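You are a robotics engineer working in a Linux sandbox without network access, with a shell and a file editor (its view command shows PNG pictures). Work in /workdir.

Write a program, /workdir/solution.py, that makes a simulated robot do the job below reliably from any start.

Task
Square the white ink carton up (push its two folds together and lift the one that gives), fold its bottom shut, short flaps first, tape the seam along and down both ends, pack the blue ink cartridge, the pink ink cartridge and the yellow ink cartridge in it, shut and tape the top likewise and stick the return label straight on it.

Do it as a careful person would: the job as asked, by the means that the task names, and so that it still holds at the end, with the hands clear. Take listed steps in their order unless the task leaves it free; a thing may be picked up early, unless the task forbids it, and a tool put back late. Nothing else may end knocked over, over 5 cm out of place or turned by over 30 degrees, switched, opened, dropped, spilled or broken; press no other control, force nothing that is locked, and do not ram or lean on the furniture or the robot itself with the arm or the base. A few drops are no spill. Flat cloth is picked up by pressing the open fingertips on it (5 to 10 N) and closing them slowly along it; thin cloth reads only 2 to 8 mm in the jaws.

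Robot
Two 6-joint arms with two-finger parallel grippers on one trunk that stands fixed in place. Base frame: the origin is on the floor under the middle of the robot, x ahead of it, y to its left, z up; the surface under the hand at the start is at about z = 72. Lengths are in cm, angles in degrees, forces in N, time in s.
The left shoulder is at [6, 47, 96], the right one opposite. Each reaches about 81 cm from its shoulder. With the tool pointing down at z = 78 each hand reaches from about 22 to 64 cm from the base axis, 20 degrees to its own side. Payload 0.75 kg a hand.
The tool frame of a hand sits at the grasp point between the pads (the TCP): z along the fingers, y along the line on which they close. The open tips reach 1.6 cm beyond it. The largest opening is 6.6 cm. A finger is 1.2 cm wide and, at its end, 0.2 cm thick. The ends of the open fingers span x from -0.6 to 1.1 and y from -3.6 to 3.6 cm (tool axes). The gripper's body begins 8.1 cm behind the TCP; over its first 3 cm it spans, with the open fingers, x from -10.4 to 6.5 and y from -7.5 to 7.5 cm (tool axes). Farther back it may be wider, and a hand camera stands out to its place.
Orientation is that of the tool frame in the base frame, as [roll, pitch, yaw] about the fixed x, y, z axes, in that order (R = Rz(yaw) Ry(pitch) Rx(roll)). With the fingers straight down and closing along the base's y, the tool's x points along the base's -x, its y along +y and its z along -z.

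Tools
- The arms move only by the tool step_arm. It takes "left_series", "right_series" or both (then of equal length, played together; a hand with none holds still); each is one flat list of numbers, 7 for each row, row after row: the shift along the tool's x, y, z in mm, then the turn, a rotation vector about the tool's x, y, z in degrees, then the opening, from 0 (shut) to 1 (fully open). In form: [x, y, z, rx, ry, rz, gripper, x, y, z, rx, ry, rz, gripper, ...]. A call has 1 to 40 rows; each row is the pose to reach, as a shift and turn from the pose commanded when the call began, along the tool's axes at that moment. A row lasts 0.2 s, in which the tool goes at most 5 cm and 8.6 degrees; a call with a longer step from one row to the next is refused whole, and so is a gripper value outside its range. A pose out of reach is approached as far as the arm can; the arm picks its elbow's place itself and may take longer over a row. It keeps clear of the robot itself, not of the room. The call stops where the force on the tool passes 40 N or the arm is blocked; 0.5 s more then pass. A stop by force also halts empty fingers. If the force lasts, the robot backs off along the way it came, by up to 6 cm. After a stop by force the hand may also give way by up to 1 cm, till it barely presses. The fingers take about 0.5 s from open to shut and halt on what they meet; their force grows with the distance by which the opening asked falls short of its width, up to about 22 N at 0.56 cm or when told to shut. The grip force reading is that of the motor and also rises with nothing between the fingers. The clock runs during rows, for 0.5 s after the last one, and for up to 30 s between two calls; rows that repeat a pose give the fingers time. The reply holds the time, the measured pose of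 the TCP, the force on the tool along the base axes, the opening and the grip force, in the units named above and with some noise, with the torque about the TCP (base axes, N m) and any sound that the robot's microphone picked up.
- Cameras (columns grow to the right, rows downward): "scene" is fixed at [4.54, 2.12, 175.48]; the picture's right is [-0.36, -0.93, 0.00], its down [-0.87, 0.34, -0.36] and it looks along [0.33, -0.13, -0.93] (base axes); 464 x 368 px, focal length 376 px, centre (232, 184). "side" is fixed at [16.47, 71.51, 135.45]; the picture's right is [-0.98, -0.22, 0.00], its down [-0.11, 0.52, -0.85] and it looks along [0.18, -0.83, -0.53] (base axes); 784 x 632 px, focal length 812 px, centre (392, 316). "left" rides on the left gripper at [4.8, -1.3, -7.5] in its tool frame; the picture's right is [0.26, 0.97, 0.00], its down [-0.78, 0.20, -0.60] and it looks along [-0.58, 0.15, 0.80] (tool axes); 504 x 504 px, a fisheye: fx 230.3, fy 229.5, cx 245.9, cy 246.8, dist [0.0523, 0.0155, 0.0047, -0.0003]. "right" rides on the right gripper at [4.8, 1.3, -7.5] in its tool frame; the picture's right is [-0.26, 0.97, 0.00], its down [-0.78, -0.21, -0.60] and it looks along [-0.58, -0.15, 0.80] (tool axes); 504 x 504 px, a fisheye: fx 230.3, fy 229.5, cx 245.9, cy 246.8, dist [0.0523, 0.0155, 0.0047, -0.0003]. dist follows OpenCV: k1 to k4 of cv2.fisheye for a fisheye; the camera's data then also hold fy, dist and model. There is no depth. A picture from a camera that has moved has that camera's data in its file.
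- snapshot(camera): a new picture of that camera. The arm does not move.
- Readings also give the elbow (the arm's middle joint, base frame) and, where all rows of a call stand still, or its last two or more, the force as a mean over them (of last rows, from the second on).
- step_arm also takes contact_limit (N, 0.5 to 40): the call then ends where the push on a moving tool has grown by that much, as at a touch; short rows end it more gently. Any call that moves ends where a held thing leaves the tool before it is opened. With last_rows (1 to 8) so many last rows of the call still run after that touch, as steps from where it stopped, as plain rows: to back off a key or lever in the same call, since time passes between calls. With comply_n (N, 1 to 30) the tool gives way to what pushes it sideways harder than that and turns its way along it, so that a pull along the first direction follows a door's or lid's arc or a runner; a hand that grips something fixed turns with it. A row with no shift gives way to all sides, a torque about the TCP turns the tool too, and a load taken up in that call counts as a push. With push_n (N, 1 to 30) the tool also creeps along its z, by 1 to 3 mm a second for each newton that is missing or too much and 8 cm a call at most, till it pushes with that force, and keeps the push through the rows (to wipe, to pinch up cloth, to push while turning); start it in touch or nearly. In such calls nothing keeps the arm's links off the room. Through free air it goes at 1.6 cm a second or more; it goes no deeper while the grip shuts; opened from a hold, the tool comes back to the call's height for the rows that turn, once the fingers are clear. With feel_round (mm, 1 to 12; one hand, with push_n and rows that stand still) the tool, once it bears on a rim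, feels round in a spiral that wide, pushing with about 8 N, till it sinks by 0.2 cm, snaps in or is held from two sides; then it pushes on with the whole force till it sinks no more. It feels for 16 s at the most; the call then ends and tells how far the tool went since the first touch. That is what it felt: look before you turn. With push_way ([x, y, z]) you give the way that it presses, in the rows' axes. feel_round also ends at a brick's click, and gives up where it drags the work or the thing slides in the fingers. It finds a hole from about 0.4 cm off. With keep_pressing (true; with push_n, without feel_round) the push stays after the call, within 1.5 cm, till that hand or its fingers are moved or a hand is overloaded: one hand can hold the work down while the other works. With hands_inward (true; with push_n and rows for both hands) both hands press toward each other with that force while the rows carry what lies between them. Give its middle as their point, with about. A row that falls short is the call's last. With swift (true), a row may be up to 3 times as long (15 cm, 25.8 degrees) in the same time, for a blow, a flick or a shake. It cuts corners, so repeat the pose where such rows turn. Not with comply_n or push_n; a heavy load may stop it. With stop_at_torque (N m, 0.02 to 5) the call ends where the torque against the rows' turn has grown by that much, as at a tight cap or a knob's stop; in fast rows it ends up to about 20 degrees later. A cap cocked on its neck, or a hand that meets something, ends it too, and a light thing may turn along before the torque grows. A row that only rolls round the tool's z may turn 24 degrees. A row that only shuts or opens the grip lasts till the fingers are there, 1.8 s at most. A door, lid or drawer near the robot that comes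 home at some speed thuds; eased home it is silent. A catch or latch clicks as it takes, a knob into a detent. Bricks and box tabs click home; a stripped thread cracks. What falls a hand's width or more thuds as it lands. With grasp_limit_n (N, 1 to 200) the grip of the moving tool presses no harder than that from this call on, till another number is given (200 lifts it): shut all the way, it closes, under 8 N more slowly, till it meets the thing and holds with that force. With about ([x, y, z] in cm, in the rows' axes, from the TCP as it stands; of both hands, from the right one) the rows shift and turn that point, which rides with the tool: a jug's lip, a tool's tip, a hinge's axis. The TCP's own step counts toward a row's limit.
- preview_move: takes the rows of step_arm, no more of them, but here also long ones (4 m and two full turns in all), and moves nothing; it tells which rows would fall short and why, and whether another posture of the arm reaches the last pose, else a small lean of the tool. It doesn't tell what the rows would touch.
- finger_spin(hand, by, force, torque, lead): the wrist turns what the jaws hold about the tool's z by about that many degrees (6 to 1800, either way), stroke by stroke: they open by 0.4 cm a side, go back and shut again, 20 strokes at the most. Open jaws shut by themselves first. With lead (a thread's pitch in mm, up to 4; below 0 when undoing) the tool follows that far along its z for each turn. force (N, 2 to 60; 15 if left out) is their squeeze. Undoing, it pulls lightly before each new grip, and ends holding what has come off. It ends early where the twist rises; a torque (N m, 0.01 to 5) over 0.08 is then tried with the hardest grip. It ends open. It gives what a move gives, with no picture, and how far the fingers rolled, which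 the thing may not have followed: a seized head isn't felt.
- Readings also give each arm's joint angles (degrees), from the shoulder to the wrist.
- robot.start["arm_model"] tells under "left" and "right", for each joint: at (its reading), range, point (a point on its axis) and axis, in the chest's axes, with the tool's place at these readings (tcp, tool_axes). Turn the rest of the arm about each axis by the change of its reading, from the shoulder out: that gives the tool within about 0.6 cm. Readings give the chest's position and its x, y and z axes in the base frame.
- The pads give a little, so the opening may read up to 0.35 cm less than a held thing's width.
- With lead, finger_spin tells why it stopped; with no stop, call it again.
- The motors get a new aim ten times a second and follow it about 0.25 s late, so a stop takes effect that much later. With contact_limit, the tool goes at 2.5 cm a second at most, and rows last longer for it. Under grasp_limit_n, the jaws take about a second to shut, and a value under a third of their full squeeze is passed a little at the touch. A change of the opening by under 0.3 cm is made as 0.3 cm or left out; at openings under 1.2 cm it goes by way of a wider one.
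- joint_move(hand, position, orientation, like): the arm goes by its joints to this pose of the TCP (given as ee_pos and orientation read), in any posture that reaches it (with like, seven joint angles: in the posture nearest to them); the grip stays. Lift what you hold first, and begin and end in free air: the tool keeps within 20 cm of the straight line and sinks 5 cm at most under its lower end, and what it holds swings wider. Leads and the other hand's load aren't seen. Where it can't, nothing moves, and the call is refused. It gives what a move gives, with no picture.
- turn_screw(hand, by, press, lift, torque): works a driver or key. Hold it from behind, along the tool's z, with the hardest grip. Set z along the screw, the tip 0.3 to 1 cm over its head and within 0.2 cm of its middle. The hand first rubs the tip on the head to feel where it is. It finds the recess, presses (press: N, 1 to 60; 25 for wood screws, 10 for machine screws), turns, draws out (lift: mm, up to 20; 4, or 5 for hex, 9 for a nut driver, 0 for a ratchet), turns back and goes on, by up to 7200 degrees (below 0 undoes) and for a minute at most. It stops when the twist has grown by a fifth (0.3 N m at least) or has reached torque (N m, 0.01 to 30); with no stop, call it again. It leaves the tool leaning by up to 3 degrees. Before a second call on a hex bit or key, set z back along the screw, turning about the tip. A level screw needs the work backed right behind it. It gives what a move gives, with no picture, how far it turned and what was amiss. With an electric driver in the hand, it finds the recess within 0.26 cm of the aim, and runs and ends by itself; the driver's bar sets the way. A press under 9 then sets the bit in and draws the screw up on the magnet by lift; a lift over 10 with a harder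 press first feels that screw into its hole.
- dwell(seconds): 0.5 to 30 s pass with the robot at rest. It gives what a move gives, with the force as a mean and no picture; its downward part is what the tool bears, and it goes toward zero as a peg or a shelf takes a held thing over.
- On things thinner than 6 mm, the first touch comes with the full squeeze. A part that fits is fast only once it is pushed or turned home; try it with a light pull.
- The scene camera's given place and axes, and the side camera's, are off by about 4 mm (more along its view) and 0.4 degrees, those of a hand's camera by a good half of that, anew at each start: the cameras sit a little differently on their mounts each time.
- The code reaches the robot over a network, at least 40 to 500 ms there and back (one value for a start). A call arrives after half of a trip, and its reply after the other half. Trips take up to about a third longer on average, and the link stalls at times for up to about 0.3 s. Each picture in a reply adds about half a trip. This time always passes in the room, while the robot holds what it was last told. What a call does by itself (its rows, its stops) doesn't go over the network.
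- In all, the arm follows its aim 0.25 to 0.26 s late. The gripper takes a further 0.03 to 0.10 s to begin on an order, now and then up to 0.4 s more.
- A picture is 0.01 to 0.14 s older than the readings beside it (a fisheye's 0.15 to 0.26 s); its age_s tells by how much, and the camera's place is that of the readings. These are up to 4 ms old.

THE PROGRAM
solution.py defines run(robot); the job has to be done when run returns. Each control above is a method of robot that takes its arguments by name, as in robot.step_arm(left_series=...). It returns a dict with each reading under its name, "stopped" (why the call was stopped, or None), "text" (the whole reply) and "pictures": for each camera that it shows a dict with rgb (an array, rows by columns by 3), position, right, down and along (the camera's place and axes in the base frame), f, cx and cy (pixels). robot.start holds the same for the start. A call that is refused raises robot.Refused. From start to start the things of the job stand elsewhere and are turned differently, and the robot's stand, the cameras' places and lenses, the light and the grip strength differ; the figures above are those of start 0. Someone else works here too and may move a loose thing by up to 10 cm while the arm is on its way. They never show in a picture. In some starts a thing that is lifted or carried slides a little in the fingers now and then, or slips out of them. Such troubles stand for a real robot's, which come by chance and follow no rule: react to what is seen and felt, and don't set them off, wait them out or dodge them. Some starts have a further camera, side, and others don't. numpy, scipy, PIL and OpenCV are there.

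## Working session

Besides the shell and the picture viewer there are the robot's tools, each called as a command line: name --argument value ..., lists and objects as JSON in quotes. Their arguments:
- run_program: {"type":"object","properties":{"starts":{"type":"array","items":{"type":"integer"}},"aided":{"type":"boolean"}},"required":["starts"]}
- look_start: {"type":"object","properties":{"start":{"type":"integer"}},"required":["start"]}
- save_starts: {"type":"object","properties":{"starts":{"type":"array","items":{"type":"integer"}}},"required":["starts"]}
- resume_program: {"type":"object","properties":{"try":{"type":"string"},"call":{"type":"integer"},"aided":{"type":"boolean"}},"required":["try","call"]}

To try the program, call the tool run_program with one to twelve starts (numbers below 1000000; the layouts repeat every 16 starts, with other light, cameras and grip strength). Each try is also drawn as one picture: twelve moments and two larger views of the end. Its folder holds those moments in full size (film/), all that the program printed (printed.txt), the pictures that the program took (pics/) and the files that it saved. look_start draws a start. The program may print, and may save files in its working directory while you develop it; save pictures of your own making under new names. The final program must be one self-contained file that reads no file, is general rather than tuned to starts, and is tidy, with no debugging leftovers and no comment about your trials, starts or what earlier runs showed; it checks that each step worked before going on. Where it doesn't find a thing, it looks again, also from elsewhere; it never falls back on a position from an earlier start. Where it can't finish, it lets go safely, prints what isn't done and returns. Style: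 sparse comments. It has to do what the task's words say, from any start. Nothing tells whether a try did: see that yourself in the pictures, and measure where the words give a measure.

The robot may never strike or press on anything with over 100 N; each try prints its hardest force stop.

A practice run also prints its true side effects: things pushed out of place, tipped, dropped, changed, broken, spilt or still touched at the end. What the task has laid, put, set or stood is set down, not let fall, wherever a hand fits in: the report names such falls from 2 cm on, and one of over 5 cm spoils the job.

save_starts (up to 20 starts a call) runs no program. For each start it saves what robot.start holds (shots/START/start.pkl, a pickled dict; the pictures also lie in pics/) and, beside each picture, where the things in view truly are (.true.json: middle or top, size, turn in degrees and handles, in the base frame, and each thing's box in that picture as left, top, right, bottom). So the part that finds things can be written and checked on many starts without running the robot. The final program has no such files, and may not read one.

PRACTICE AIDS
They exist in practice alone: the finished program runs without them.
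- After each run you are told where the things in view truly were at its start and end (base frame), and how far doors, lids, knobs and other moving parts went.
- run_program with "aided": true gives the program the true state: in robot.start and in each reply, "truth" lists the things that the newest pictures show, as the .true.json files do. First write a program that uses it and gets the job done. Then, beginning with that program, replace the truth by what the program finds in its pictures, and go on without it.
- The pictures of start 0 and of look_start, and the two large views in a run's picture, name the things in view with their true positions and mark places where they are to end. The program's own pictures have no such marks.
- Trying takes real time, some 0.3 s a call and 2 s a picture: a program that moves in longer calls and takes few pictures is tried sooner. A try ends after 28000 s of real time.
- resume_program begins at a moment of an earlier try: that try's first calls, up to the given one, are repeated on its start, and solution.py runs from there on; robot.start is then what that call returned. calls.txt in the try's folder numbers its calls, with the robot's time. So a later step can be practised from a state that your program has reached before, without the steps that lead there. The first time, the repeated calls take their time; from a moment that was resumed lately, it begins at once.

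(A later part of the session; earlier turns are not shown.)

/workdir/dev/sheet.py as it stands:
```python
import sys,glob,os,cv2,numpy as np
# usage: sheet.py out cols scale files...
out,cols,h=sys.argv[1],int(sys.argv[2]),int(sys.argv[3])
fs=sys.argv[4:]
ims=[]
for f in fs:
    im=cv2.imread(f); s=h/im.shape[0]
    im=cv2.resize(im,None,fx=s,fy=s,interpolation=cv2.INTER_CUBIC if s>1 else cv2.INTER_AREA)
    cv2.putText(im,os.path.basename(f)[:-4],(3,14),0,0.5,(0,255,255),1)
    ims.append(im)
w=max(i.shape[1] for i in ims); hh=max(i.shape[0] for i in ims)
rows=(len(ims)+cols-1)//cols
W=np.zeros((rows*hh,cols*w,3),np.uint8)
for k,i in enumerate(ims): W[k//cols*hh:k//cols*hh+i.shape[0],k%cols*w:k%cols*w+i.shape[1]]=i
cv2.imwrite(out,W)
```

View /workdir/v/a.png

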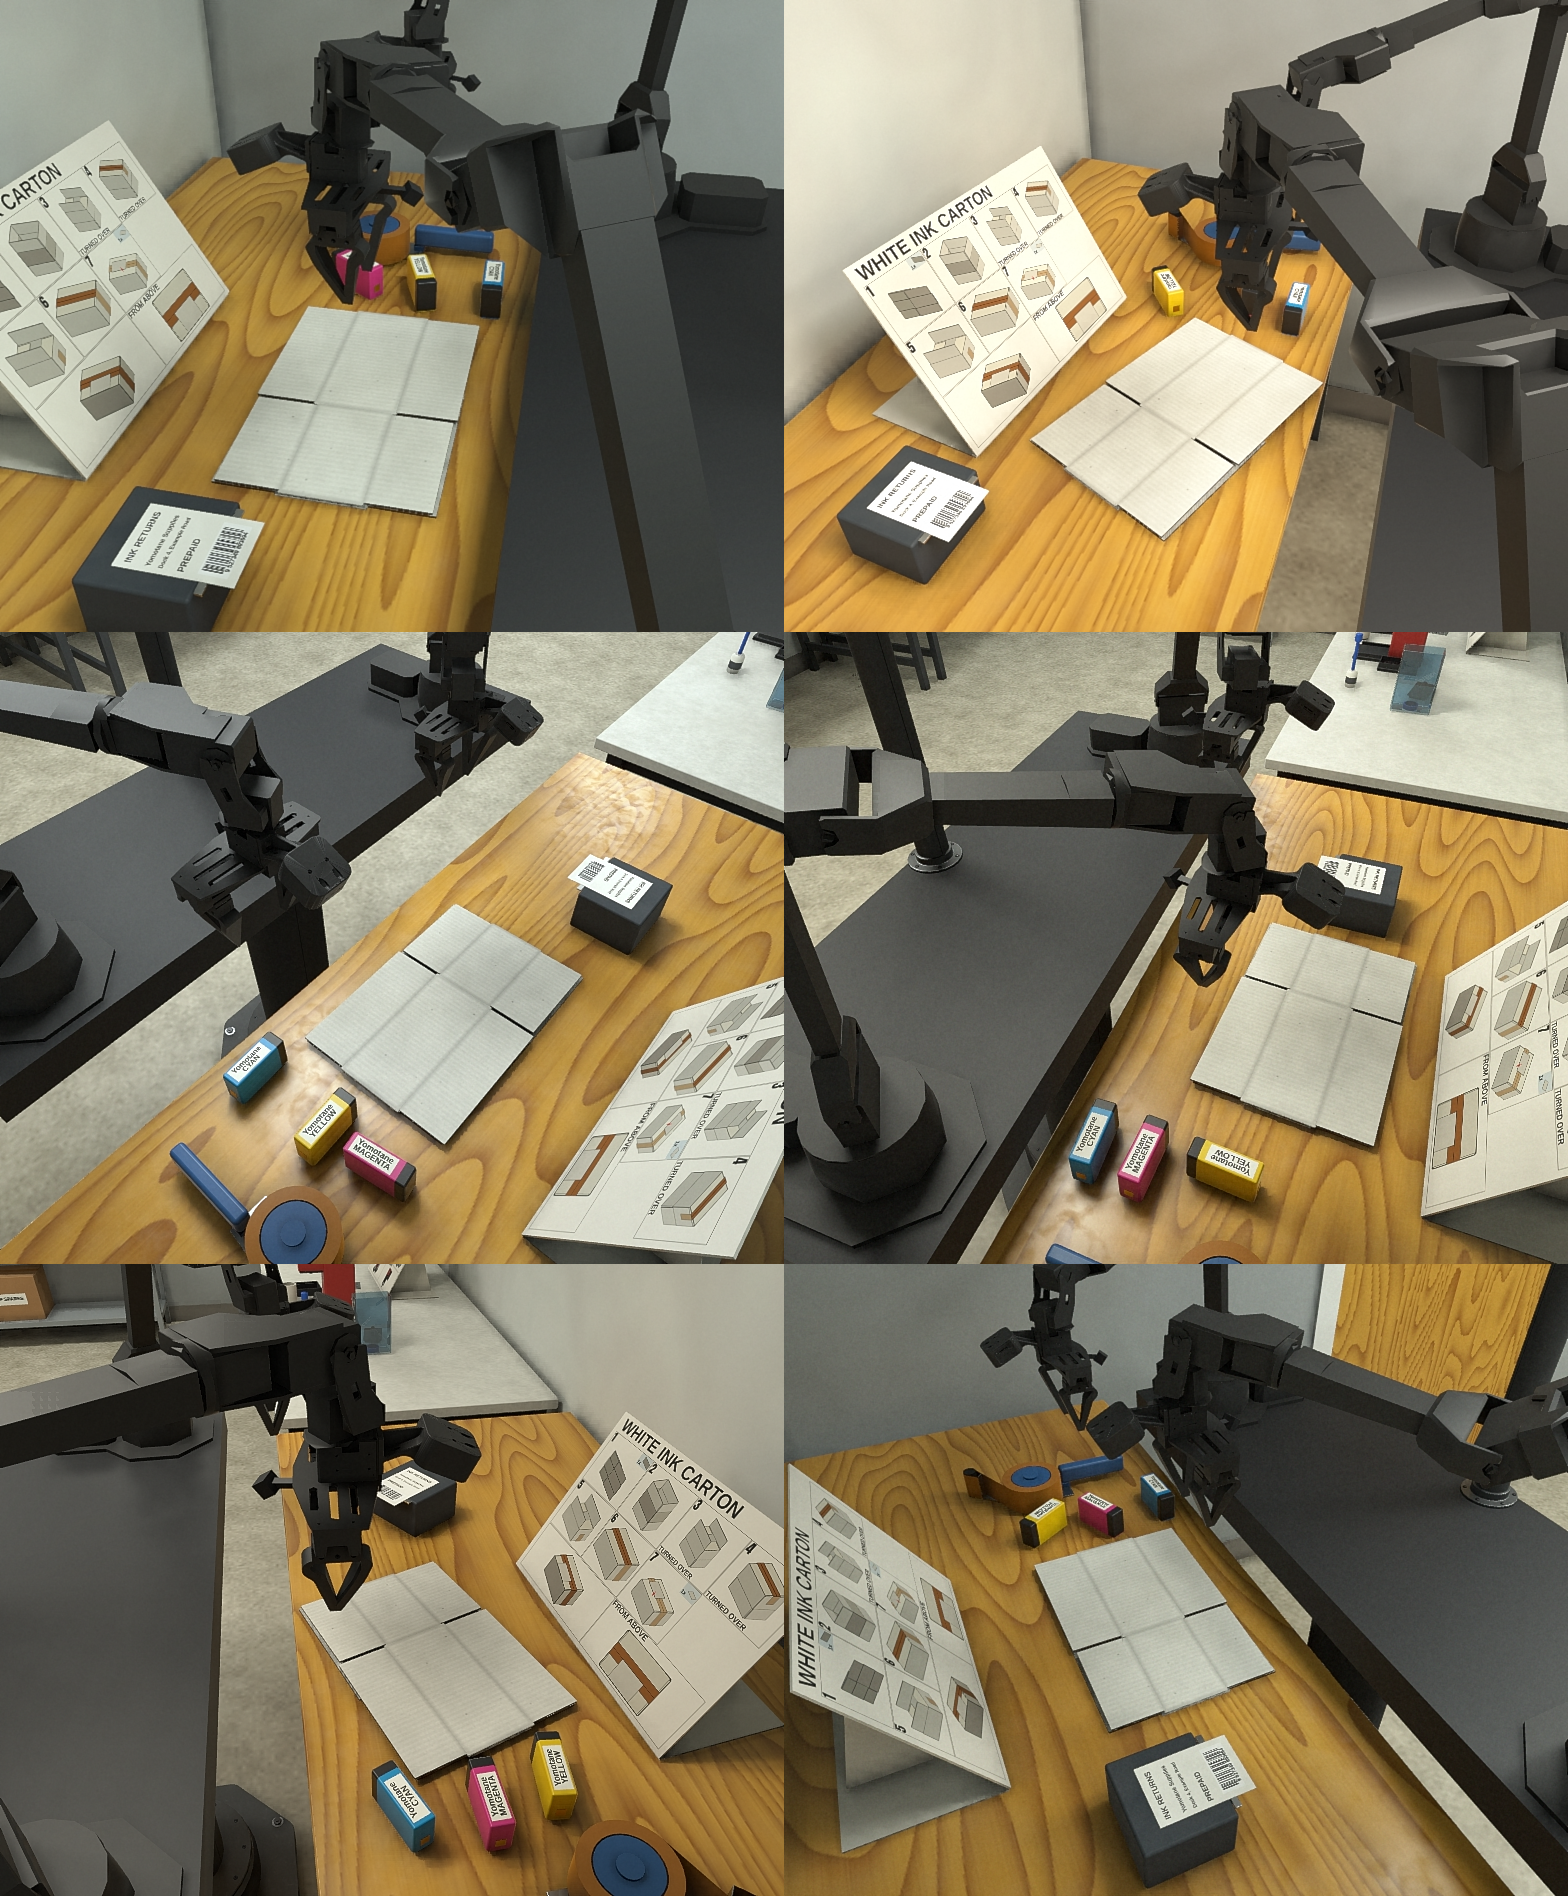

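```bash
cd /workdir; cat > dev/lib.py <<'E'
import math

import cv2
import numpy as np
from scipy.optimize import least_squares
from scipy.spatial.transform import Rotation

HANDS = ('left', 'right')
X, Y, Z = np.eye(3)


def unit(v):
    v = np.asarray(v, float)
    return v / np.linalg.norm(v)


def rot(axis, degrees):
    return Rotation.from_rotvec(unit(axis) * math.radians(degrees)).as_matrix()


def rotvec(R):
    return Rotation.from_matrix(R).as_rotvec(degrees=True)


def from_rotvec(v):
    return Rotation.from_rotvec(v, degrees=True).as_matrix()


def pose(p=(0, 0, 0), R=np.eye(3)):
    T = np.eye(4)
    T[:3, :3], T[:3, 3] = R, p
    return T


def inverse(T):
    return pose(-T[:3, :3].T @ T[:3, 3], T[:3, :3].T)


def apply(T, points):
    return np.asarray(points, float) @ T[:3, :3].T + T[:3, 3]


def shifted(T, d):
    return pose(T[:3, 3] + d, T[:3, :3])


def aim(z, x):
    """Tool axes with the fingers along z and the tool's x as near to x as can be."""
    z = unit(z)
    x = unit(np.asarray(x, float) - z * np.dot(x, z))
    return np.column_stack([x, np.cross(z, x), z])


def blend(A, B, s):
    turn = rotvec(A[:3, :3].T @ B[:3, :3])
    return pose(A[:3, 3] + s * (B[:3, 3] - A[:3, 3]), A[:3, :3] @ from_rotvec(s * turn))


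def gap(A, B):
    return np.linalg.norm(A[:3, 3] - B[:3, 3]), np.linalg.norm(rotvec(A[:3, :3].T @ B[:3, :3]))


def wrap(degrees, period=360):
    return (degrees + period / 2) % period - period / 2


UPPER, FORE, HAND, CRANK = 30.59, 30.0, 19.97, 11.23
LIMITS = np.array([[-175, 175], [-104, 70], [2, 178], [-175, 175], [-105, 126], [-175, 175]], float)
TOOL_AT_ZERO = np.array([[0, 0, 1], [0, 1, 0], [-1, 0, 0]], float)
SHOULDER = {'left': np.array([6., 47, 96]), 'right': np.array([6., -47, 96])}
MIRROR = {'left': np.array([-1, 1, 1, -1, 1, -1]), 'right': np.ones(6)}


def chain(hand, q):
    """The tool's pose, and each joint's point and axis."""
    R0 = rot(Z, q[0])
    s = SHOULDER[hand]
    elbow = s + R0 @ rot(Y, q[1] + CRANK) @ Z * UPPER
    R2 = R0 @ rot(Y, q[1] + q[2] - 90)
    wrist = elbow + R2 @ X * FORE
    R3 = R2 @ rot(X, q[3])
    R5 = R3 @ rot(Y, q[4]) @ rot(X, q[5])
    points = np.array([s, s, elbow, wrist, wrist, wrist])
    axes = np.array([Z, R0 @ Y, R0 @ Y, R2 @ X, R3 @ Y, R5 @ X])
    return pose(wrist + R5 @ X * HAND, R5 @ TOOL_AT_ZERO), points, axes


def solve_joints(hand, T, near):
    """Joint angles for a pose on the branch nearest to given ones, and the reach to spare in cm."""
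    w = T[:3, 3] - HAND * T[:3, 2] - SHOULDER[hand]
    waist = math.degrees(math.atan2(w[1], w[0]))
    r, d = math.hypot(w[0], w[1]), np.linalg.norm(w)
    spare = UPPER + FORE - d
    d = min(d, UPPER + FORE - 1e-3)
    rise = math.degrees(math.atan2(w[2], r))
    at_shoulder = math.degrees(math.acos(np.clip((UPPER**2 + d * d - FORE**2) / (2 * UPPER * d), -1, 1)))
    at_wrist = math.degrees(math.acos(np.clip((FORE**2 + d * d - UPPER**2) / (2 * FORE * d), -1, 1)))
    shoulder = 90 - rise - at_shoulder - CRANK
    slope = at_wrist - rise
    M = (rot(Z, waist) @ rot(Y, slope)).T @ T[:3, :3] @ TOOL_AT_ZERO.T
    bend = math.degrees(math.acos(np.clip(M[0, 0], -1, 1)))
    roll = math.degrees(math.atan2(M[1, 0], -M[2, 0]))
    spin = math.degrees(math.atan2(M[0, 1], M[0, 2]))
    options = []
    for flip in (0, 1):
        q = np.array([waist, shoulder, slope + 90 - shoulder, roll + 180 * flip, bend * (1 - 2 * flip), spin + 180 * flip])
        options.append(near + wrap(q - near))
    return min(options, key=lambda q: np.abs(q - near).sum()), spare


class Camera:
    def __init__(self, picture):
        self.rgb = picture.get('rgb')
        axes = np.column_stack([picture['right'], picture['down'], picture['along']])
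        self.T = pose(picture['position'], Rotation.from_matrix(axes).as_matrix())
        self.focal = np.array([picture['f'], picture.get('fy', picture['f'])])
        self.centre = np.array([picture['cx'], picture['cy']])
        self.dist = np.array(picture['dist']) if picture.get('model') == 'fisheye' else None

    def bent(self, angle):
        return angle * (1 + sum(k * angle**(2 * i + 2) for i, k in enumerate(self.dist)))

    def project(self, points):
        p = apply(inverse(self.T), points)
        if self.dist is None:
            return p[..., :2] / p[..., 2:] * self.focal + self.centre
        r = np.maximum(np.linalg.norm(p[..., :2], axis=-1, keepdims=True), 1e-9)
        return p[..., :2] / r * self.bent(np.arctan2(r, p[..., 2:])) * self.focal + self.centre

    def rays(self, pixels):
        u = (np.asarray(pixels, float) - self.centre) / self.focal
        r = np.maximum(np.linalg.norm(u, axis=-1, keepdims=True), 1e-9)
        if self.dist is None:
            angle = np.arctan(r)
        else:
            table = np.linspace(0, 1.7, 400)
            angle = np.interp(r, self.bent(table), table)
        return np.concatenate([u / r * np.sin(angle), np.cos(angle)], -1) @ self.T[:3, :3].T

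    def on_plane(self, pixels, point, normal=Z):
        d = self.rays(pixels)
        o = self.T[:3, 3]
        return o + d * (np.dot(np.asarray(point) - o, normal) / (d @ normal))[..., None]

    def sample(self, points, image=None):
        uv = self.project(points).astype(np.float32)
        return cv2.remap(self.rgb if image is None else image, uv[..., 0], uv[..., 1], cv2.INTER_LINEAR)
E
cat > dev/rig0.py <<'E'

import pickle
np.set_printoptions(precision=2, suppress=True, linewidth=200)
class Rig:
    def __init__(self, robot):
        self.robot = robot
        self.log = []
        self.cmd = {}
        self.take(robot.start)
        self.cmd = {h: self.at[h].copy() for h in HANDS}
        self.grip = {h: 1.0 for h in HANDS}
    def take(self, r):
        self.reply = r
        self.at = {h: pose(r[h + '_ee_pos'], Rotation.from_euler('xyz', r[h + '_orientation'], degrees=True).as_matrix()) for h in HANDS}
        self.q = {h: np.delete(r[h + '_joint angles'], 2) * MIRROR[h] for h in HANDS}
        self.force = {h: np.array(r.get(h + '_mean force', r[h + '_force'])) for h in HANDS}
        return r
    def note(self, tag=''):
        self.log.append(dict(tag=tag, cmd={h: self.cmd[h].copy() for h in HANDS}, r={k: v for k, v in self.reply.items() if k not in ('text', 'pictures')}))
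        pickle.dump(self.log, open('log.pkl', 'wb'))
    def play(self, paths, **opt):
        n = max(len(p) for p in paths.values())
        for i in range(0, n, 40):
            series = {}
            for h, p in paths.items():
                rows = []
                for T, g in p[i:i + 40]:
                    D = inverse(self.cmd[h]) @ T
                    rows += [*(D[:3, 3] * 10), *rotvec(D[:3, :3]), g]
                series[h + '_series'] = [round(float(v), 3) for v in rows]
            r = self.take(self.robot.step_arm(**series, **opt))
            for h, p in paths.items():
                self.cmd[h], self.grip[h] = p[i:i + 40][-1]
                if r['stopped']:
                    self.cmd[h] = self.at[h].copy()
            if r['stopped']:
                print('STOP', r['stopped'])
                break
        return r
    def move(self, speed=3., turn=7., hold=1, grip={}, opt={}, **goals):
        goals = {h: g if isinstance(g, list) else [g] for h, g in goals.items()}
        paths = {h: [] for h in goals}
        last = {h: self.cmd[h] for h in goals}
        for k in range(max(len(g) for g in goals.values())):
            n = 1
            for h, g in goals.items():
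                d, a = gap(last[h], g[min(k, len(g) - 1)])
                n = max(n, math.ceil(d / speed), math.ceil(a / turn))
            for h, g in goals.items():
                G = g[min(k, len(g) - 1)]
                paths[h] += [(blend(last[h], G, (i + 1) / n), grip.get(h, self.grip[h])) for i in range(n)]
                last[h] = G
        for h in paths:
            paths[h] += [paths[h][-1]] * hold
        return self.play(paths, **opt)
    def jm(self, h, T, like=None):
        k = {}
        if like is not None:
            k['like'] = [float(v) for v in np.insert(np.array(like) * MIRROR[h], 2, 0)]
        try:
            r = self.take(self.robot.joint_move(hand=h, position=[float(v) for v in T[:3, 3]], orientation=[float(v) for v in Rotation.from_matrix(T[:3, :3]).as_euler('xyz', degrees=True)], **k))
            self.cmd[h] = T.copy()
            return r
        except self.robot.Refused as e:
            print('refused', e)
    def snap(self, cam, tag=''):
        r = self.robot.snapshot(camera=cam)
        p = r['pictures'][cam]
        if tag:
            pickle.dump(dict(pic=p, cmd=dict(self.cmd), at=dict(self.at), q=dict(self.q), truth=r.get('truth')), open(f'{tag}_{cam}.pkl', 'wb'))
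            cv2.imwrite(f'{tag}_{cam}.png', p['rgb'][..., ::-1])
        return r
    def show(self, tag=''):
        for h in HANDS:
            print(tag, h, 'cmd', self.cmd[h][:3, 3], 'at', self.at[h][:3, 3], 'ang %.1f' % gap(self.cmd[h], self.at[h])[1], 'F', self.force[h], 'q', self.q[h], 'open', self.reply[h + '_opening'], self.reply[h + '_grip_force'], 't', self.reply['time_s'])
def truth(r, *keys):
    for t in r.get('truth') or []:
        if any(k in t['name'] for k in keys):
            print('   ', t['name'].replace('white ink carton', 'C'), {k: v for k, v in t.items() if k in ('centre', 'top', 'yaw', 'tilt', 'now', 'handles', 'size')})
E
cat > dev/e1.py <<'E'
def run(robot):
    rig = Rig(robot)
    rng = np.random.default_rng(1)
    print(robot.snapshot(camera='scene').keys())
    for i in range(14):
        goals = {}
        for h in HANDS:
            sgn = 1 if h == 'left' else -1
            while True:
                p = np.array([rng.uniform(25, 45), -7 + sgn * rng.uniform(14, 30), rng.uniform(88, 102)])
                z = unit(np.array([37, -7, 72]) - p) * 0.5 - Z * 0.5 + rng.normal(0, 0.12, 3) - X * 0.2
                T = pose(p, aim(z, rot(Z, rng.uniform(-50, 50)) @ np.array([-1, sgn*0.7, 0])))
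                q, spare = solve_joints(h, T, rig.q[h])
                if spare > 2 and q[4] > 20 and (q > LIMITS[:, 0] + 5).all() and (q < LIMITS[:, 1] - 5).all(): break
            goals[h] = T
        rig.move(hold=3, **goals)
        rig.note(); rig.show(str(i))
        for h in HANDS: rig.snap(h, f'p{i}')
E
cat dev/lib.py dev/rig0.py dev/e1.py > solution.py
python3 - <<'E'
import sys; sys.path.insert(0,'/workdir/dev')
from lib import *
import pickle
np.set_printoptions(precision=2, suppress=True)
for s in range(4):
  d=pickle.load(open(f'/workdir/shots/{s}/start.pkl','rb'))
  for h in HANDS:
    q=np.delete(d['arm_model'][h]['at'],2)*MIRROR[h]
    T=chain(h,q)[0]; print(T[:3,3]-[0,0,96]-d['arm_model'][h]['tcp'], np.abs(T[:3,:3].T-d['arm_model'][h]['tool_axes']).max(), solve_joints(h,T,q)[0]-q)
    c=Camera(d['pictures'][h]); print((inverse(T)@c.T)[:3].ravel(), c.focal,c.centre,c.dist)
E
```

```text
[-0.01 -0.    0.  ] 0.0008431978325115635 [0. 0. 0. 0. 0. 0.]
[ 0.26 -0.77 -0.58  4.75  0.97  0.21  0.15 -1.24  0.   -0.6   0.8  -7.44] [230.3 229.5] [245.9 246.8] [ 0.05  0.02  0.   -0.  ]
[-0.01  0.    0.01] 0.0008945770627737449 [0. 0. 0. 0. 0. 0.]
[-0.26 -0.77 -0.58  4.68  0.97 -0.21 -0.15  1.3  -0.   -0.6   0.8  -7.54] [230.3 229.5] [245.9 246.8] [ 0.05  0.02  0.   -0.  ]
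[-0.    0.    0.01] 0.0007436333445527011 [ 0.  0. -0.  0.  0.  0.]
[ 0.25 -0.78 -0.58  4.75  0.97  0.2   0.15 -1.26 -0.   -0.6   0.8  -7.45] [230.3 229.5] [245.9 246.8] [ 0.05  0.02  0.   -0.  ]
[-0.   -0.    0.01] 0.0007175236429131423 [ 0.  0. -0.  0.  0.  0.]
[-0.26 -0.78 -0.58  4.67  0.97 -0.21 -0.15  1.21 -0.   -0.6   0.8  -7.54] [230.3 229.5] [245.9 246.8] [ 0.05  0.02  0.   -0.  ]
[-0.   -0.01  0.01] 0.0008814864692330052 [0. 0. 0. 0. 0. 0.]
[ 0.26 -0.77 -0.58  4.8   0.97  0.21  0.15 -1.26  0.   -0.6   0.8  -7.45] [230.3 229.5] [245.9 246.8] [ 0.05  0.02  0.   -0.  ]
[-0.01 -0.    0.01] 0.0008592159386309525 [ 0.  0.  0.  0. -0.  0.]
[-0.26 -0.77 -0.58  4.87  0.97 -0.21 -0.15  1.28  0.   -0.6   0.8  -7.53] [230.3 229.5] [245.9 246.8] [ 0.05  0.02  0.   -0.  ]
[0.   0.   0.01] 0.0008586798467889634 [ 0.  0.  0.  0. -0.  0.]
[ 0.26 -0.78 -0.58  4.73  0.97  0.21  0.15 -1.27 -0.   -0.6   0.8  -7.42] [230.3 229.5] [245.9 246.8] [ 0.05  0.02  0.   -0.  ]
[-0.    0.01  0.  ] 0.0008491482791807858 [ 0. -0.  0.  0. -0.  0.]
[-0.26 -0.78 -0.58  4.65  0.97 -0.21 -0.15  1.2  -0.   -0.6   0.8  -7.55] [230.3 229.5] [245.9 246.8] [ 0.05  0.02  0.   -0.  ]
```

run_program --starts '[0,2]'

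```text
start 0: the program ran to its end; ended at 53 s after 43 calls; force stops 0; side effects: none; picture: runs/003_start0/film.png
truly, at the start (base frame, cm): white ink carton middle [37.8, 0.0, 72.2], turned -90.0 degrees; blue ink cartridge middle [24.3, -34.0, 74.6], turned 3.0 degrees; white ink carton inside top [33.3, 0.0, 79.8], turned -90.0 degrees; pink ink cartridge middle [45.3, -34.6, 74.6], turned -123.0 degrees; yellow ink cartridge middle [35.0, -33.7, 74.6], turned 21.0 degrees; return label middle [45.3, 25.5, 79.5], turned -90.0 degrees; white ink carton left wall middle [37.8, 3.5, 72.8], turned to 2.0 degrees (shut 90.0, open 0.0); white ink carton left bottom flap middle [29.3, 3.5, 72.8], turned to 0.0 degrees (shut 90.0, open 0.0); white ink carton front bottom flap middle [28.9, 0.0, 72.2], turned to 0.0 degrees (shut 90.0, open 0.0); white ink carton left top flap middle [46.3, 3.5, 72.8], turned to 0.0 degrees (shut 90.0, open 0.0); blue tape gun middle [41.2, -47.3, 74.9], turned -2.0 degrees; white ink carton front top flap middle [46.7, 0.0, 72.2], turned to 0.0 degrees (shut 90.0, open 0.0); white ink carton right bottom flap middle [29.3, -18.5, 72.4], turned to -0.0 degrees (shut 90.0, open 0.0); white ink carton back wall middle [37.8, -15.0, 73.1], turned to 178.0 degrees (shut 90.0, open 0.0); white ink carton back bottom flap middle [28.9, -15.0, 73.1], turned to 0.0 degrees (shut 90.0, open 0.0); label feeder middle [47.9, 25.5, 75.7], turned -90.0 degrees
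truly, at the end (base frame, cm): white ink carton middle [37.8, 0.0, 72.2], turned -90.0 degrees; blue ink cartridge middle [24.3, -34.0, 74.6], turned 3.0 degrees; white ink carton inside top [33.3, 0.0, 79.8], turned -90.0 degrees; pink ink cartridge middle [45.3, -34.6, 74.6], turned -123.0 degrees; yellow ink cartridge middle [35.0, -33.7, 74.6], turned 21.0 degrees; return label middle [45.3, 25.5, 79.5], turned -90.0 degrees; white ink carton right wall middle [37.8, -18.5, 72.4], turned to 2.0 degrees (shut 90.0, open 0.0); white ink carton right bottom flap middle [29.3, -18.5, 72.4], turned to -0.0 degrees (shut 90.0, open 0.0); white ink carton back wall middle [37.8, -15.0, 73.1], turned to 178.0 degrees (shut 90.0, open 0.0); white ink carton back bottom flap middle [28.9, -15.0, 73.1], turned to 0.0 degrees (shut 90.0, open 0.0); label feeder middle [47.9, 25.5, 75.7], turned -90.0 degrees; white ink carton back top flap middle [46.7, -15.0, 73.1], turned to 0.0 degrees (shut 90.0, open 0.0); white ink carton left wall middle [37.8, 3.5, 72.8], turned to 2.0 degrees (shut 90.0, open 0.0); white ink carton left top flap middle [46.3, 3.5, 72.8], turned to 0.0 degrees (shut 90.0, open 0.0); white ink carton left bottom flap middle [29.3, 3.5, 72.8], turned to 0.0 degrees (shut 90.0, open 0.0); white ink carton front top flap middle [46.7, 0.0, 72.2], turned to 0.0 degrees (shut 90.0, open 0.0)
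truly, parts that move: white ink carton left wall turns from 90 (shut) to 0 (open) degrees: 2 at the start, 2 to 2 on the way, 2 at the end; white ink carton left bottom flap turns from 90 (shut) to 0 (open) degrees: 0 at the start, 0 to 0 on the way, 0 at the end; white ink carton front bottom flap turns from 90 (shut) to 0 (open) degrees: 0 at the start, 0 to 0 on the way, 0 at the end; white ink carton left top flap turns from 90 (shut) to 0 (open) degrees: 0 at the start, 0 to 0 on the way, 0 at the end; white ink carton front top flap turns from 90 (shut) to 0 (open) degrees: 0 at the start, 0 to 0 on the way, 0 at the end; white ink carton right bottom flap turns from 90 (shut) to 0 (open) degrees: -0 at the start, -0 to -0 on the way, -0 at the end; white ink carton back wall turns from 90 (shut) to 0 (open) degrees: 178 at the start, 178 to 178 on the way, 178 at the end; white ink carton back bottom flap turns from 90 (shut) to 0 (open) degrees: 0 at the start, 0 to 0 on the way, 0 at the end
34.23 100.4 ] at [ 43.23 -34.36 100.64] ang 0.6 F [-6.63 -0.87 -1.82] q [ 5.  17.1 83.7 28.3 97.4 -6.5] open 6.59 0.0 t 24.4
6 left cmd [28.57 13.34 88.08] at [28.91 13.2  88.81] ang 1.1 F [ 0.86 -0.51  2.21] q [-50.2  12.4 109.5 -15.1  50.5 -20. ] open 6.59 0.0 t 28.2
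6 right cmd [ 32.61 -32.6   97.15] at [ 32.67 -32.77  96.8 ] ang 0.8 F [5.39 0.52 0.5 ] q [  9.3  -3.2 117.3  29.9  77.7 -62. ] open 6.59 0.1 t 28.2
7 left cmd [31.84 15.7  90.75] at [31.73 15.78 91.24] ang 0.7 F [-4.77  3.45 -0.36] q [-40.2  18.4  97.  -22.2  73.3  44.5] open 6.59 0.1 t 31.9
7 right cmd [ 30.16 -33.21  97.77] at [ 30.25 -33.2   97.59] ang 0.5 F [5.07 0.79 0.77] q [ 14.4 -12.7 123.   22.7  72.4 -42.6] open 6.59 0.0 t 31.9
8 left cmd [34.12 16.38 99.76] at [34.08 16.31 99.14] ang 1.1 F [ 5.97 -3.49 -0.01] q [-29.   11.   98.9 -43.   76.3  28. ] open 6.59 0.1 t 35.2
8 right cmd [ 27.19 -24.25  91.97] at [ 27.03 -24.4   92.05] ang 0.4 F [-2.9  -2.34 -0.18] q [ 36.3  -4.6 125.1  19.8  58.1 -54.6] open 6.59 0.0 t 35.2
9 left cmd [40.49 19.66 98.63] at [40.26 19.65 98.88] ang 1.0 F [-6.58  2.75 -1.94] q [-26.3  19.9  81.2 -27.9  87.1  13.5] open 6.59 0.1 t 39.4
9 right cmd [ 26.54 -28.82  90.98] at [ 26.69 -28.75  90.78] ang 0.7 F [ 4.3   2.32 -0.5 ] q [ 24.5 -11.8 137.9  31.3  50.7  -9.2] open 6.59 0.1 t 39.4
10 left cmd [40.38 15.41 90.09] at [40.33 15.66 90.57] ang 0.5 F [-5.79  3.65  0.  ] q [-31.2  32.4  77.4 -27.1  83.2 -20.5] open 6.59 0.2 t 42.5
10 right cmd [ 27.49 -32.74  90.63] at [ 27.7  -32.57  90.98] ang 0.9 F [-0.21  0.39  1.68] q [  9.2 -10.7 139.4  39.3  58.  -36.4] open 6.59 0.0 t 42.5
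11 left cmd [44.49 17.   97.71] at [44.26 16.89 96.28] ang 2.1 F [-0.51 -0.25 -3.3 ] q [-25.7  32.4  67.6 -31.8  90.5 -27.5] open 6.59 0.0 t 45.5
11 right cmd [ 29.02 -36.81  98.62] at [ 28.94 -36.71  98.32] ang 0.9 F [-0.36  0.34 -3.45] q [  5.7 -13.2 123.1  23.8  81.3 -23.8] open 6.59 0.0 t 45.5
12 left cmd [35.08  7.27 94.91] at [35.21  7.24 93.99] ang 1.4 F [ 5.21 -5.54  0.02] q [-48.   22.7  83.3 -15.7  65.4  -3.2] open 6.59 0.1 t 49.3
12 right cmd [ 29.19 -35.48  88.24] at [ 29.42 -35.34  88.53] ang 0.8 F [0.87 0.29 1.81] q [ -7.2   6.8 136.5  50.4  70.4 -75.5] open 6.59 0.1 t 49.3
13 left cmd [41.12 17.09 93.08] at [41.06 17.13 93.55] ang 0.6 F [-1.96  0.98  0.83] q [-25.6  23.6  88.8 -37.7  73.9  32.1] open 6.59 0.0 t 52.4
13 right cmd [ 34.54 -23.04  91.12] at [ 34.25 -23.3   91.06] ang 0.1 F [-4.05 -2.35  0.35] q [ 29.2   3.  119.5  26.7  50.1 -30.1] open 6.59 0.1 t 52.4

start 2: the program ran to its end; ended at 45 s after 43 calls; force stops 0; side effects: none; picture: runs/003_start2/film.png
truly, at the start (base frame, cm): white ink carton middle [42.8, 0.0, 72.2], turned -90.0 degrees; blue ink cartridge middle [35.4, -32.3, 74.6], turned -170.0 degrees; white ink carton inside top [38.3, 0.0, 79.8], turned -90.0 degrees; pink ink cartridge middle [52.5, -31.2, 74.6], turned -60.0 degrees; yellow ink cartridge middle [42.7, -34.0, 74.6], turned 2.0 degrees; return label middle [50.3, 25.5, 79.5], turned -90.0 degrees; white ink carton left bottom flap middle [34.3, 3.5, 72.8], turned to 0.0 degrees (shut 90.0, open 0.0); white ink carton front bottom flap middle [33.9, 0.0, 72.2], turned to 0.0 degrees (shut 90.0, open 0.0); white ink carton left wall middle [42.8, 3.5, 72.8], turned to 2.0 degrees (shut 90.0, open 0.0); white ink carton left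 top flap middle [51.3, 3.5, 72.8], turned to 0.0 degrees (shut 90.0, open 0.0); white ink carton front top flap middle [51.7, 0.0, 72.2], turned to 0.0 degrees (shut 90.0, open 0.0); white ink carton back bottom flap middle [33.9, -15.0, 73.1], turned to 0.0 degrees (shut 90.0, open 0.0); white ink carton back wall middle [42.8, -15.0, 73.1], turned to 178.0 degrees (shut 90.0, open 0.0); blue tape gun middle [46.2, -47.3, 74.9], turned -2.0 degrees; white ink carton back top flap middle [51.7, -15.0, 73.1], turned to 0.0 degrees (shut 90.0, open 0.0); label feeder middle [52.9, 25.5, 75.7], turned -90.0 degrees
truly, at the end (base frame, cm): white ink carton middle [42.8, 0.0, 72.2], turned -90.0 degrees; blue ink cartridge middle [35.4, -32.3, 74.6], turned -170.0 degrees; white ink carton inside top [38.3, 0.0, 79.8], turned -90.0 degrees; pink ink cartridge middle [52.5, -31.2, 74.6], turned -60.0 degrees; yellow ink cartridge middle [42.7, -34.0, 74.6], turned 2.0 degrees; return label middle [50.3, 25.5, 79.5], turned -90.0 degrees; white ink carton right bottom flap middle [34.3, -18.5, 72.4], turned to -0.0 degrees (shut 90.0, open 0.0); white ink carton back bottom flap middle [33.9, -15.0, 73.1], turned to 0.0 degrees (shut 90.0, open 0.0); white ink carton back wall middle [42.8, -15.0, 73.1], turned to 178.0 degrees (shut 90.0, open 0.0); label feeder middle [52.9, 25.5, 75.7], turned -90.0 degrees; white ink carton left wall middle [42.8, 3.5, 72.8], turned to 2.0 degrees (shut 90.0, open 0.0); white ink carton left bottom flap middle [34.3, 3.5, 72.8], turned to 0.0 degrees (shut 90.0, open 0.0); white ink carton back top flap middle [51.7, -15.0, 73.1], turned to 0.0 degrees (shut 90.0, open 0.0); white ink carton left top flap middle [51.3, 3.5, 72.8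], turned to 0.0 degrees (shut 90.0, open 0.0); white ink carton front bottom flap middle [33.9, 0.0, 72.2], turned to 0.0 degrees (shut 90.0, open 0.0); white ink carton front top flap middle [51.7, 0.0, 72.2], turned to 0.0 degrees (shut 90.0, open 0.0)
truly, parts that move: white ink carton left bottom flap turns from 90 (shut) to 0 (open) degrees: 0 at the start, 0 to 0 on the way, 0 at the end; white ink carton front bottom flap turns from 90 (shut) to 0 (open) degrees: 0 at the start, 0 to 0 on the way, 0 at the end; white ink carton left wall turns from 90 (shut) to 0 (open) degrees: 2 at the start, 2 to 2 on the way, 2 at the end; white ink carton left top flap turns from 90 (shut) to 0 (open) degrees: 0 at the start, 0 to 0 on the way, 0 at the end; white ink carton front top flap turns from 90 (shut) to 0 (open) degrees: 0 at the start, 0 to 0 on the way, 0 at the end; white ink carton back bottom flap turns from 90 (shut) to 0 (open) degrees: 0 at the start, 0 to 0 on the way, 0 at the end; white ink carton back wall turns from 90 (shut) to 0 (open) degrees: 178 at the start, 178 to 178 on the way, 178 at the end; white ink carton back top flap turns from 90 (shut) to 0 (open) degrees: 0 at the start, 0 to 0 on the way, 0 at the end
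 right cmd [ 43.38 -34.23 100.4 ] at [ 43.34 -34.28 100.65] ang 0.5 F [-6.12 -0.84 -1.73] q [ 5.  17.3 83.4 28.3 97.5 -6.2] open 6.6 0.1 t 21.1
6 left cmd [28.57 13.34 88.08] at [28.75 13.19 88.86] ang 1.2 F [ 0.86 -0.21  2.36] q [-50.4  12.2 109.7 -15.   50.5 -20.1] open 6.6 0.0 t 24.3
6 right cmd [ 32.61 -32.6   97.15] at [ 32.81 -32.71  96.88] ang 0.7 F [5.31 0.32 0.46] q [  9.4  -3.2 117.2  30.   77.5 -61.7] open 6.6 0.1 t 24.3
7 left cmd [31.84 15.7  90.75] at [31.71 15.67 91.14] ang 0.8 F [-4.49  3.26 -0.41] q [-40.3  18.4  97.2 -22.3  72.9  44.2] open 6.6 0.1 t 27.5
7 right cmd [ 30.16 -33.21  97.77] at [ 30.37 -33.22  97.64] ang 0.5 F [4.98 0.76 1.2 ] q [ 14.1 -12.6 122.9  23.   72.4 -43.1] open 6.6 0.0 t 27.5
8 left cmd [34.12 16.38 99.76] at [34.03 16.35 99.19] ang 0.8 F [ 5.33 -3.04 -0.16] q [-29.   10.7  99.2 -43.   76.   28.1] open 6.6 0.0 t 30.2
8 right cmd [ 27.19 -24.25  91.97] at [ 27.16 -24.43  92.31] ang 0.5 F [-1.53 -1.52  0.99] q [ 36.1  -4.9 124.9  19.8  58.5 -54.8] open 6.6 0.2 t 30.2
9 left cmd [40.49 19.66 98.63] at [40.22 19.65 99.01] ang 1.1 F [-6.06  2.55 -1.46] q [-26.3  19.6  81.5 -28.   86.9  13.6] open 6.6 0.1 t 33.8
9 right cmd [ 26.54 -28.82  90.98] at [ 26.58 -28.72  90.84] ang 0.7 F [ 4.21  2.58 -0.46] q [ 24.7 -12.2 138.2  31.3  50.5  -9.2] open 6.6 0.0 t 33.8
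10 left cmd [40.38 15.41 90.09] at [40.33 15.5  90.57] ang 0.4 F [-5.19  3.97  0.21] q [-31.4  32.6  77.1 -27.1  83.2 -20.8] open 6.6 0.1 t 36.4
10 right cmd [ 27.49 -32.74  90.63] at [ 27.77 -32.62  91.11] ang 1.4 F [0.21 0.65 1.54] q [  8.9 -11.  139.6  39.8  57.9 -37.1] open 6.6 0.0 t 36.4
11 left cmd [44.49 17.   97.71] at [44.38 16.97 96.31] ang 1.9 F [ 1.23 -0.69 -2.52] q [-25.6  32.4  67.5 -31.8  90.5 -27.2] open 6.6 0.0 t 38.7
11 right cmd [ 29.02 -36.81  98.62] at [ 28.81 -36.74  98.19] ang 0.9 F [ 0.2   0.73 -3.35] q [  5.5 -13.5 123.7  24.1  81.  -24.2] open 6.6 0.0 t 38.7
12 left cmd [35.08  7.27 94.91] at [35.17  7.33 93.96] ang 1.6 F [ 4.89 -5.18 -0.18] q [-47.9  22.5  83.6 -15.7  65.3  -3.5] open 6.6 0.1 t 41.9
12 right cmd [ 29.19 -35.48  88.24] at [ 29.45 -35.42  88.72] ang 1.0 F [1.43 0.26 1.99] q [ -7.5   6.4 136.5  50.4  70.8 -75.5] open 6.6 0.1 t 41.9
13 left cmd [41.12 17.09 93.08] at [40.87 17.03 93.56] ang 0.6 F [-4.69  2.11  0.12] q [-25.9  23.5  89.  -37.8  73.9  32. ] open 6.6 0.1 t 44.4
13 right cmd [ 34.54 -23.04  91.12] at [ 34.33 -23.18  91.36] ang 0.4 F [-3.83 -2.55  0.29] q [ 29.3   2.8 119.2  26.6  50.4 -29.9] open 6.6 0.0 t 44.4
```

```bash
cd /workdir; cat > dev/a1.py <<'E'
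import sys; sys.path.insert(0,'/workdir/dev')
from lib import *
import pickle
np.set_printoptions(precision=2, suppress=True,linewidth=200)
for run in ('003_start0',):
  L=pickle.load(open(f'/workdir/runs/{run}/log.pkl','rb'))
  for h in HANDS:
    prev=None
    for e in L:
        q=np.delete(e['r'][h+'_joint angles'],2)*MIRROR[h]
        qc,_=solve_joints(h,e['cmd'][h],q)
        T,P,A=chain(h,q)
        J=np.array([np.r_[np.cross(A[i],T[:3,3]-P[i])/100,A[i]] for i in range(6)])
        tau=J@np.r_[e['r'][h+'_mean force'],e['r'][h+'_ft_torque']]
        print(h,q-qc,tau, np.sign(q-prev) if prev is not None else '', np.round(np.linalg.norm((P[3]-P[0])[:2]))); prev=q
E
python3 dev/a1.py; python3 dev/sheet.py v/a.png 4 400 runs/003_start0/p{0,1,2,3}_{left,right}.png
```

```text
left [ 0.02  0.56 -0.26 -0.41 -0.05  0.75] [ 0.26 -0.16 -1.39 -0.21 -0.99  0.01]  41.0
left [ 0.36  1.01 -0.47 -0.21  0.78  0.48] [ 0.56  0.42 -1.42 -0.09 -0.94  0.04] [-1. -1.  1. -1. -1. -1.] 36.0
left [ 0.21  0.41  0.02 -1.    0.37  0.79] [ 0.31  0.06 -1.47 -0.16 -0.75 -0.  ] [ 1. -1.  1.  1. -1.  1.] 24.0
left [ 0.4  -1.52  1.72 -0.31 -0.89  0.18] [-0.28  0.48  1.92  0.19  1.18  0.02] [-1.  1. -1.  1.  1.  1.] 46.0
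left [ 0.29 -0.73  0.67 -0.41 -0.17  0.88] [-0.9   0.33  1.93  0.29  1.26 -0.02] [ 1.  1. -1. -1.  1. -1.] 48.0
left [ 0.35  0.92 -0.35 -0.43  0.36  0.78] [ 0.62 -0.03 -1.9  -0.07 -1.19 -0.  ] [-1. -1.  1.  1. -1. -1.] 38.0
left [ 0.4  -0.73 -0.46 -0.29  0.21  0.21] [ 0.17 -0.83 -0.82 -0.1  -0.1  -0.04] [-1.  1.  1.  1. -1.  1.] 38.0
left [ 0.12 -0.94  0.4  -0.24  0.05  0.29] [-0.53  0.28  1.78  0.11  0.99 -0.01] [ 1.  1. -1. -1.  1.  1.] 42.0
left [-0.01  1.   -0.02 -0.25  0.36  0.58] [ 0.79  0.26 -1.7  -0.28 -1.28  0.02] [ 1. -1.  1. -1.  1. -1.] 40.0
left [ 0.08 -0.68  0.62 -0.53 -0.2   0.75] [-0.8   0.46  2.02  0.21  1.18  0.02] [ 1.  1. -1.  1.  1. -1.] 45.0
left [ 0.34 -0.73  0.41 -0.28  0.4   0.54] [-0.61  0.51  2.03  0.23  1.47 -0.02] [-1.  1. -1.  1. -1. -1.] 49.0
left [-0.1   1.63  0.38 -0.36  0.12  0.21] [-0.19  1.43  0.81  0.3  -0.2   0.01] [ 1.  0. -1. -1.  1. -1.] 51.0
left [ 0.17  1.52 -0.76 -0.18  0.69  0.01] [ 0.44 -0.04 -1.97 -0.13 -1.38 -0.03] [-1. -1.  1.  1. -1.  1.] 46.0
left [ 0.14 -0.7   0.25 -0.13  0.02  0.36] [-0.13 -0.42  0.27  0.04  0.29 -0.03] [ 1.  1.  1. -1.  1.  1.] 45.0
right [ 0.05 -0.23 -0.55  0.05 -0.02  0.05] [ 0.11 -0.52 -0.53  0.2  -0.1   0.01]  31.0
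right [-0.17 -0.8   0.85 -0.14 -0.35 -0.42] [ 0.23  0.05  1.56 -0.24  0.75 -0.  ] [ 1. -1. -1. -1.  1.  1.] 37.0
right [ 0.3  -0.3   0.13 -0.19  0.04  0.52] [ 0.68  0.48  1.93 -0.21  1.3   0.02] [-1.  1. -1.  1.  1. -1.] 51.0
right [ 0.16  1.29 -0.36  0.22  0.19 -0.16] [-0.63  0.13 -1.82  0.23 -1.25 -0.01] [-1. -1.  1.  1. -1.  1.] 43.0
right [ 0.23 -0.57 -0.33 -0.09  0.22  0.05] [-0.   -0.81 -0.78  0.29  0.1  -0.  ] [-1. -1.  1.  1. -1. -1.] 40.0
right [-0.27 -0.59  0.46  0.35 -0.03 -0.35] [ 0.46  0.26  1.8  -0.32  1.03 -0.01] [ 1.  1. -1. -1.  1.  1.] 44.0
right [-0.35  0.74 -0.15 -0.05  0.28 -0.25] [-0.6   0.01 -1.6   0.15 -0.93  0.03] [ 1. -1.  1.  1. -1. -1.] 32.0
right [-0.04  0.6  -0.23  0.04  0.13 -0.08] [-0.46  0.03 -1.54  0.1  -0.85  0.01] [ 1. -1.  1. -1. -1.  1.] 27.0
right [ 0.05 -0.54  0.39 -0.22 -0.12  0.53] [ 0.14  0.18  1.31 -0.13  0.7   0.01] [ 1.  1.  1. -1. -1. -1.] 29.0
right [ 0.01  0.96 -0.58 -0.21  0.36 -0.41] [-0.22 -0.04 -1.53  0.2  -0.79 -0.04] [-1. -1.  1.  1. -1.  1.] 24.0
right [ 0.37 -0.53 -0.45 -0.23 -0.11  0.41] [ 0.07 -0.49 -0.44  0.15 -0.01 -0.01] [-1.  1.  1.  1.  1. -1.] 24.0
right [ 0.16  0.72  0.    0.13  0.25 -0.05] [ 0.07  0.7   0.84 -0.16 -0.19 -0.  ] [-1. -1. -1. -1.  1.  1.] 27.0
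right [ 0.32 -0.39 -0.37  0.16  0.05 -0.06] [-0.08 -0.52 -0.59  0.26 -0.02  0.02] [-1.  1.  1.  1. -1. -1.] 27.0
right [-0.15 -0.63  0.84  0.07 -0.3  -0.37] [ 0.34  0.21  1.63 -0.13  1.02  0.  ] [ 1. -1. -1. -1. -1.  1.] 33.0
```

View /workdir/v/a.png

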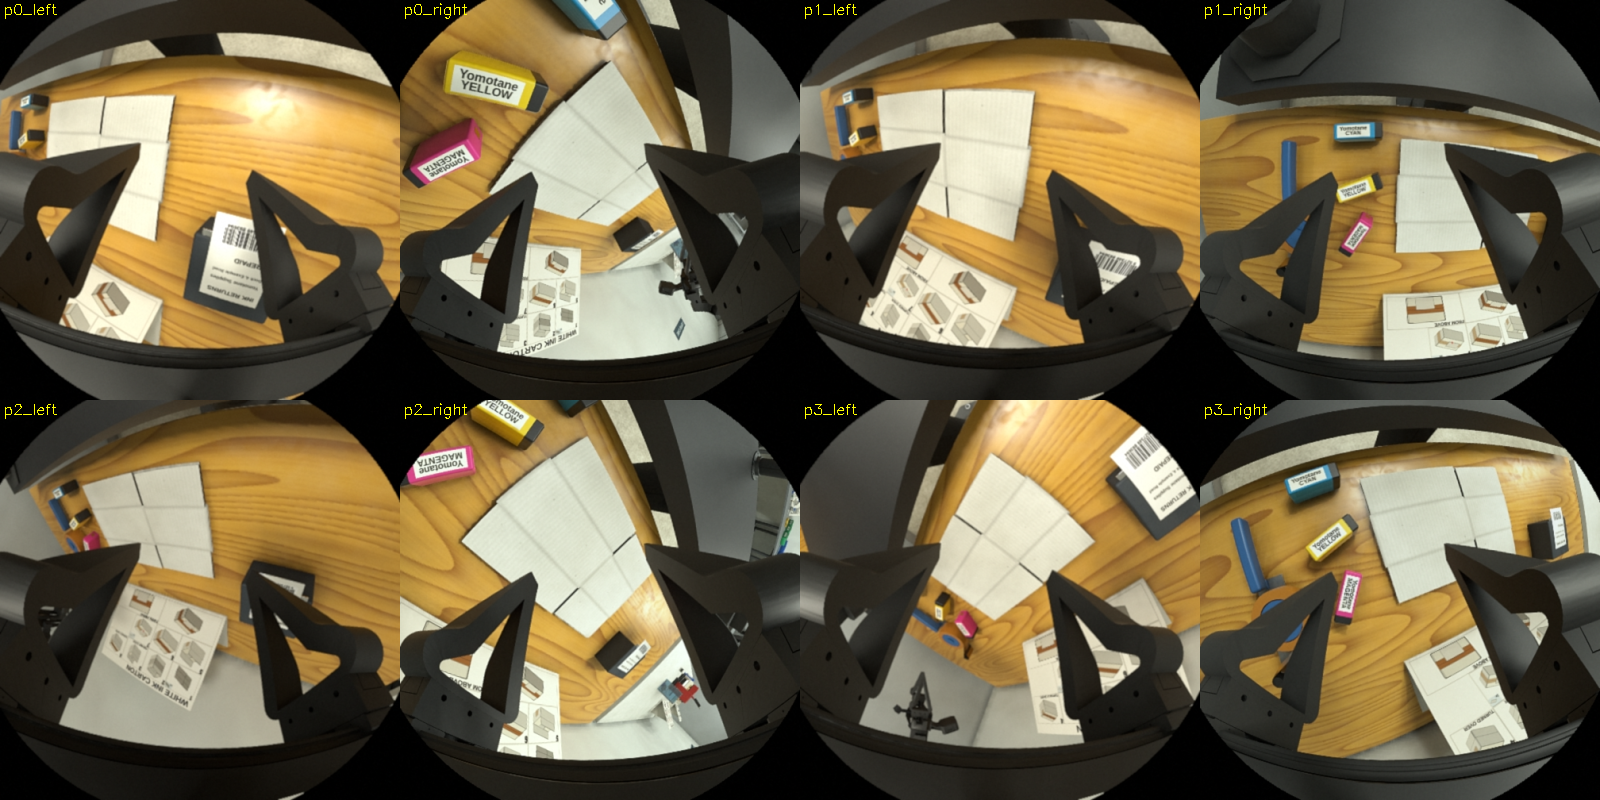

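```bash
cd /workdir; cat > dev/a2.py <<'E'
import sys; sys.path.insert(0,'/workdir/dev')
from lib import *
import pickle
np.set_printoptions(precision=2, suppress=True,linewidth=200)
def seg(a,b,n=20): return np.linspace(a,b,n)
cx=37.8
P=np.vstack([seg([cx-12.5,11,72.6],[cx-12.5,-26,73.1]),seg([cx-12.5,-26,73.1],[cx+12.5,-26,73.1]),seg([cx+12.5,-26,73.1],[cx+12.5,11,72.6]),seg([cx+12.5,11,72.6],[cx-12.5,11,72.6]),seg([cx+12.5,-4,73.1],[cx-12.5,-4,73.1])])
ims=[]
for i in (0,1,2,3,5,8):
  for h in HANDS:
    d=pickle.load(open(f'/workdir/runs/003_start0/p{i}_{h}.pkl','rb'))
    c=Camera(d['pic']); im=c.rgb[...,::-1].copy()
    for u in c.project(P): cv2.circle(im,tuple(np.round(u).astype(int)),1,(0,0,255),-1)
    ims.append(im[:400])
cv2.imwrite('/workdir/v/a.png',np.vstack([np.hstack(ims[i:i+4]) for i in (0,4,8)]))
E
python3 dev/a2.py
```

```text
(no output)
```

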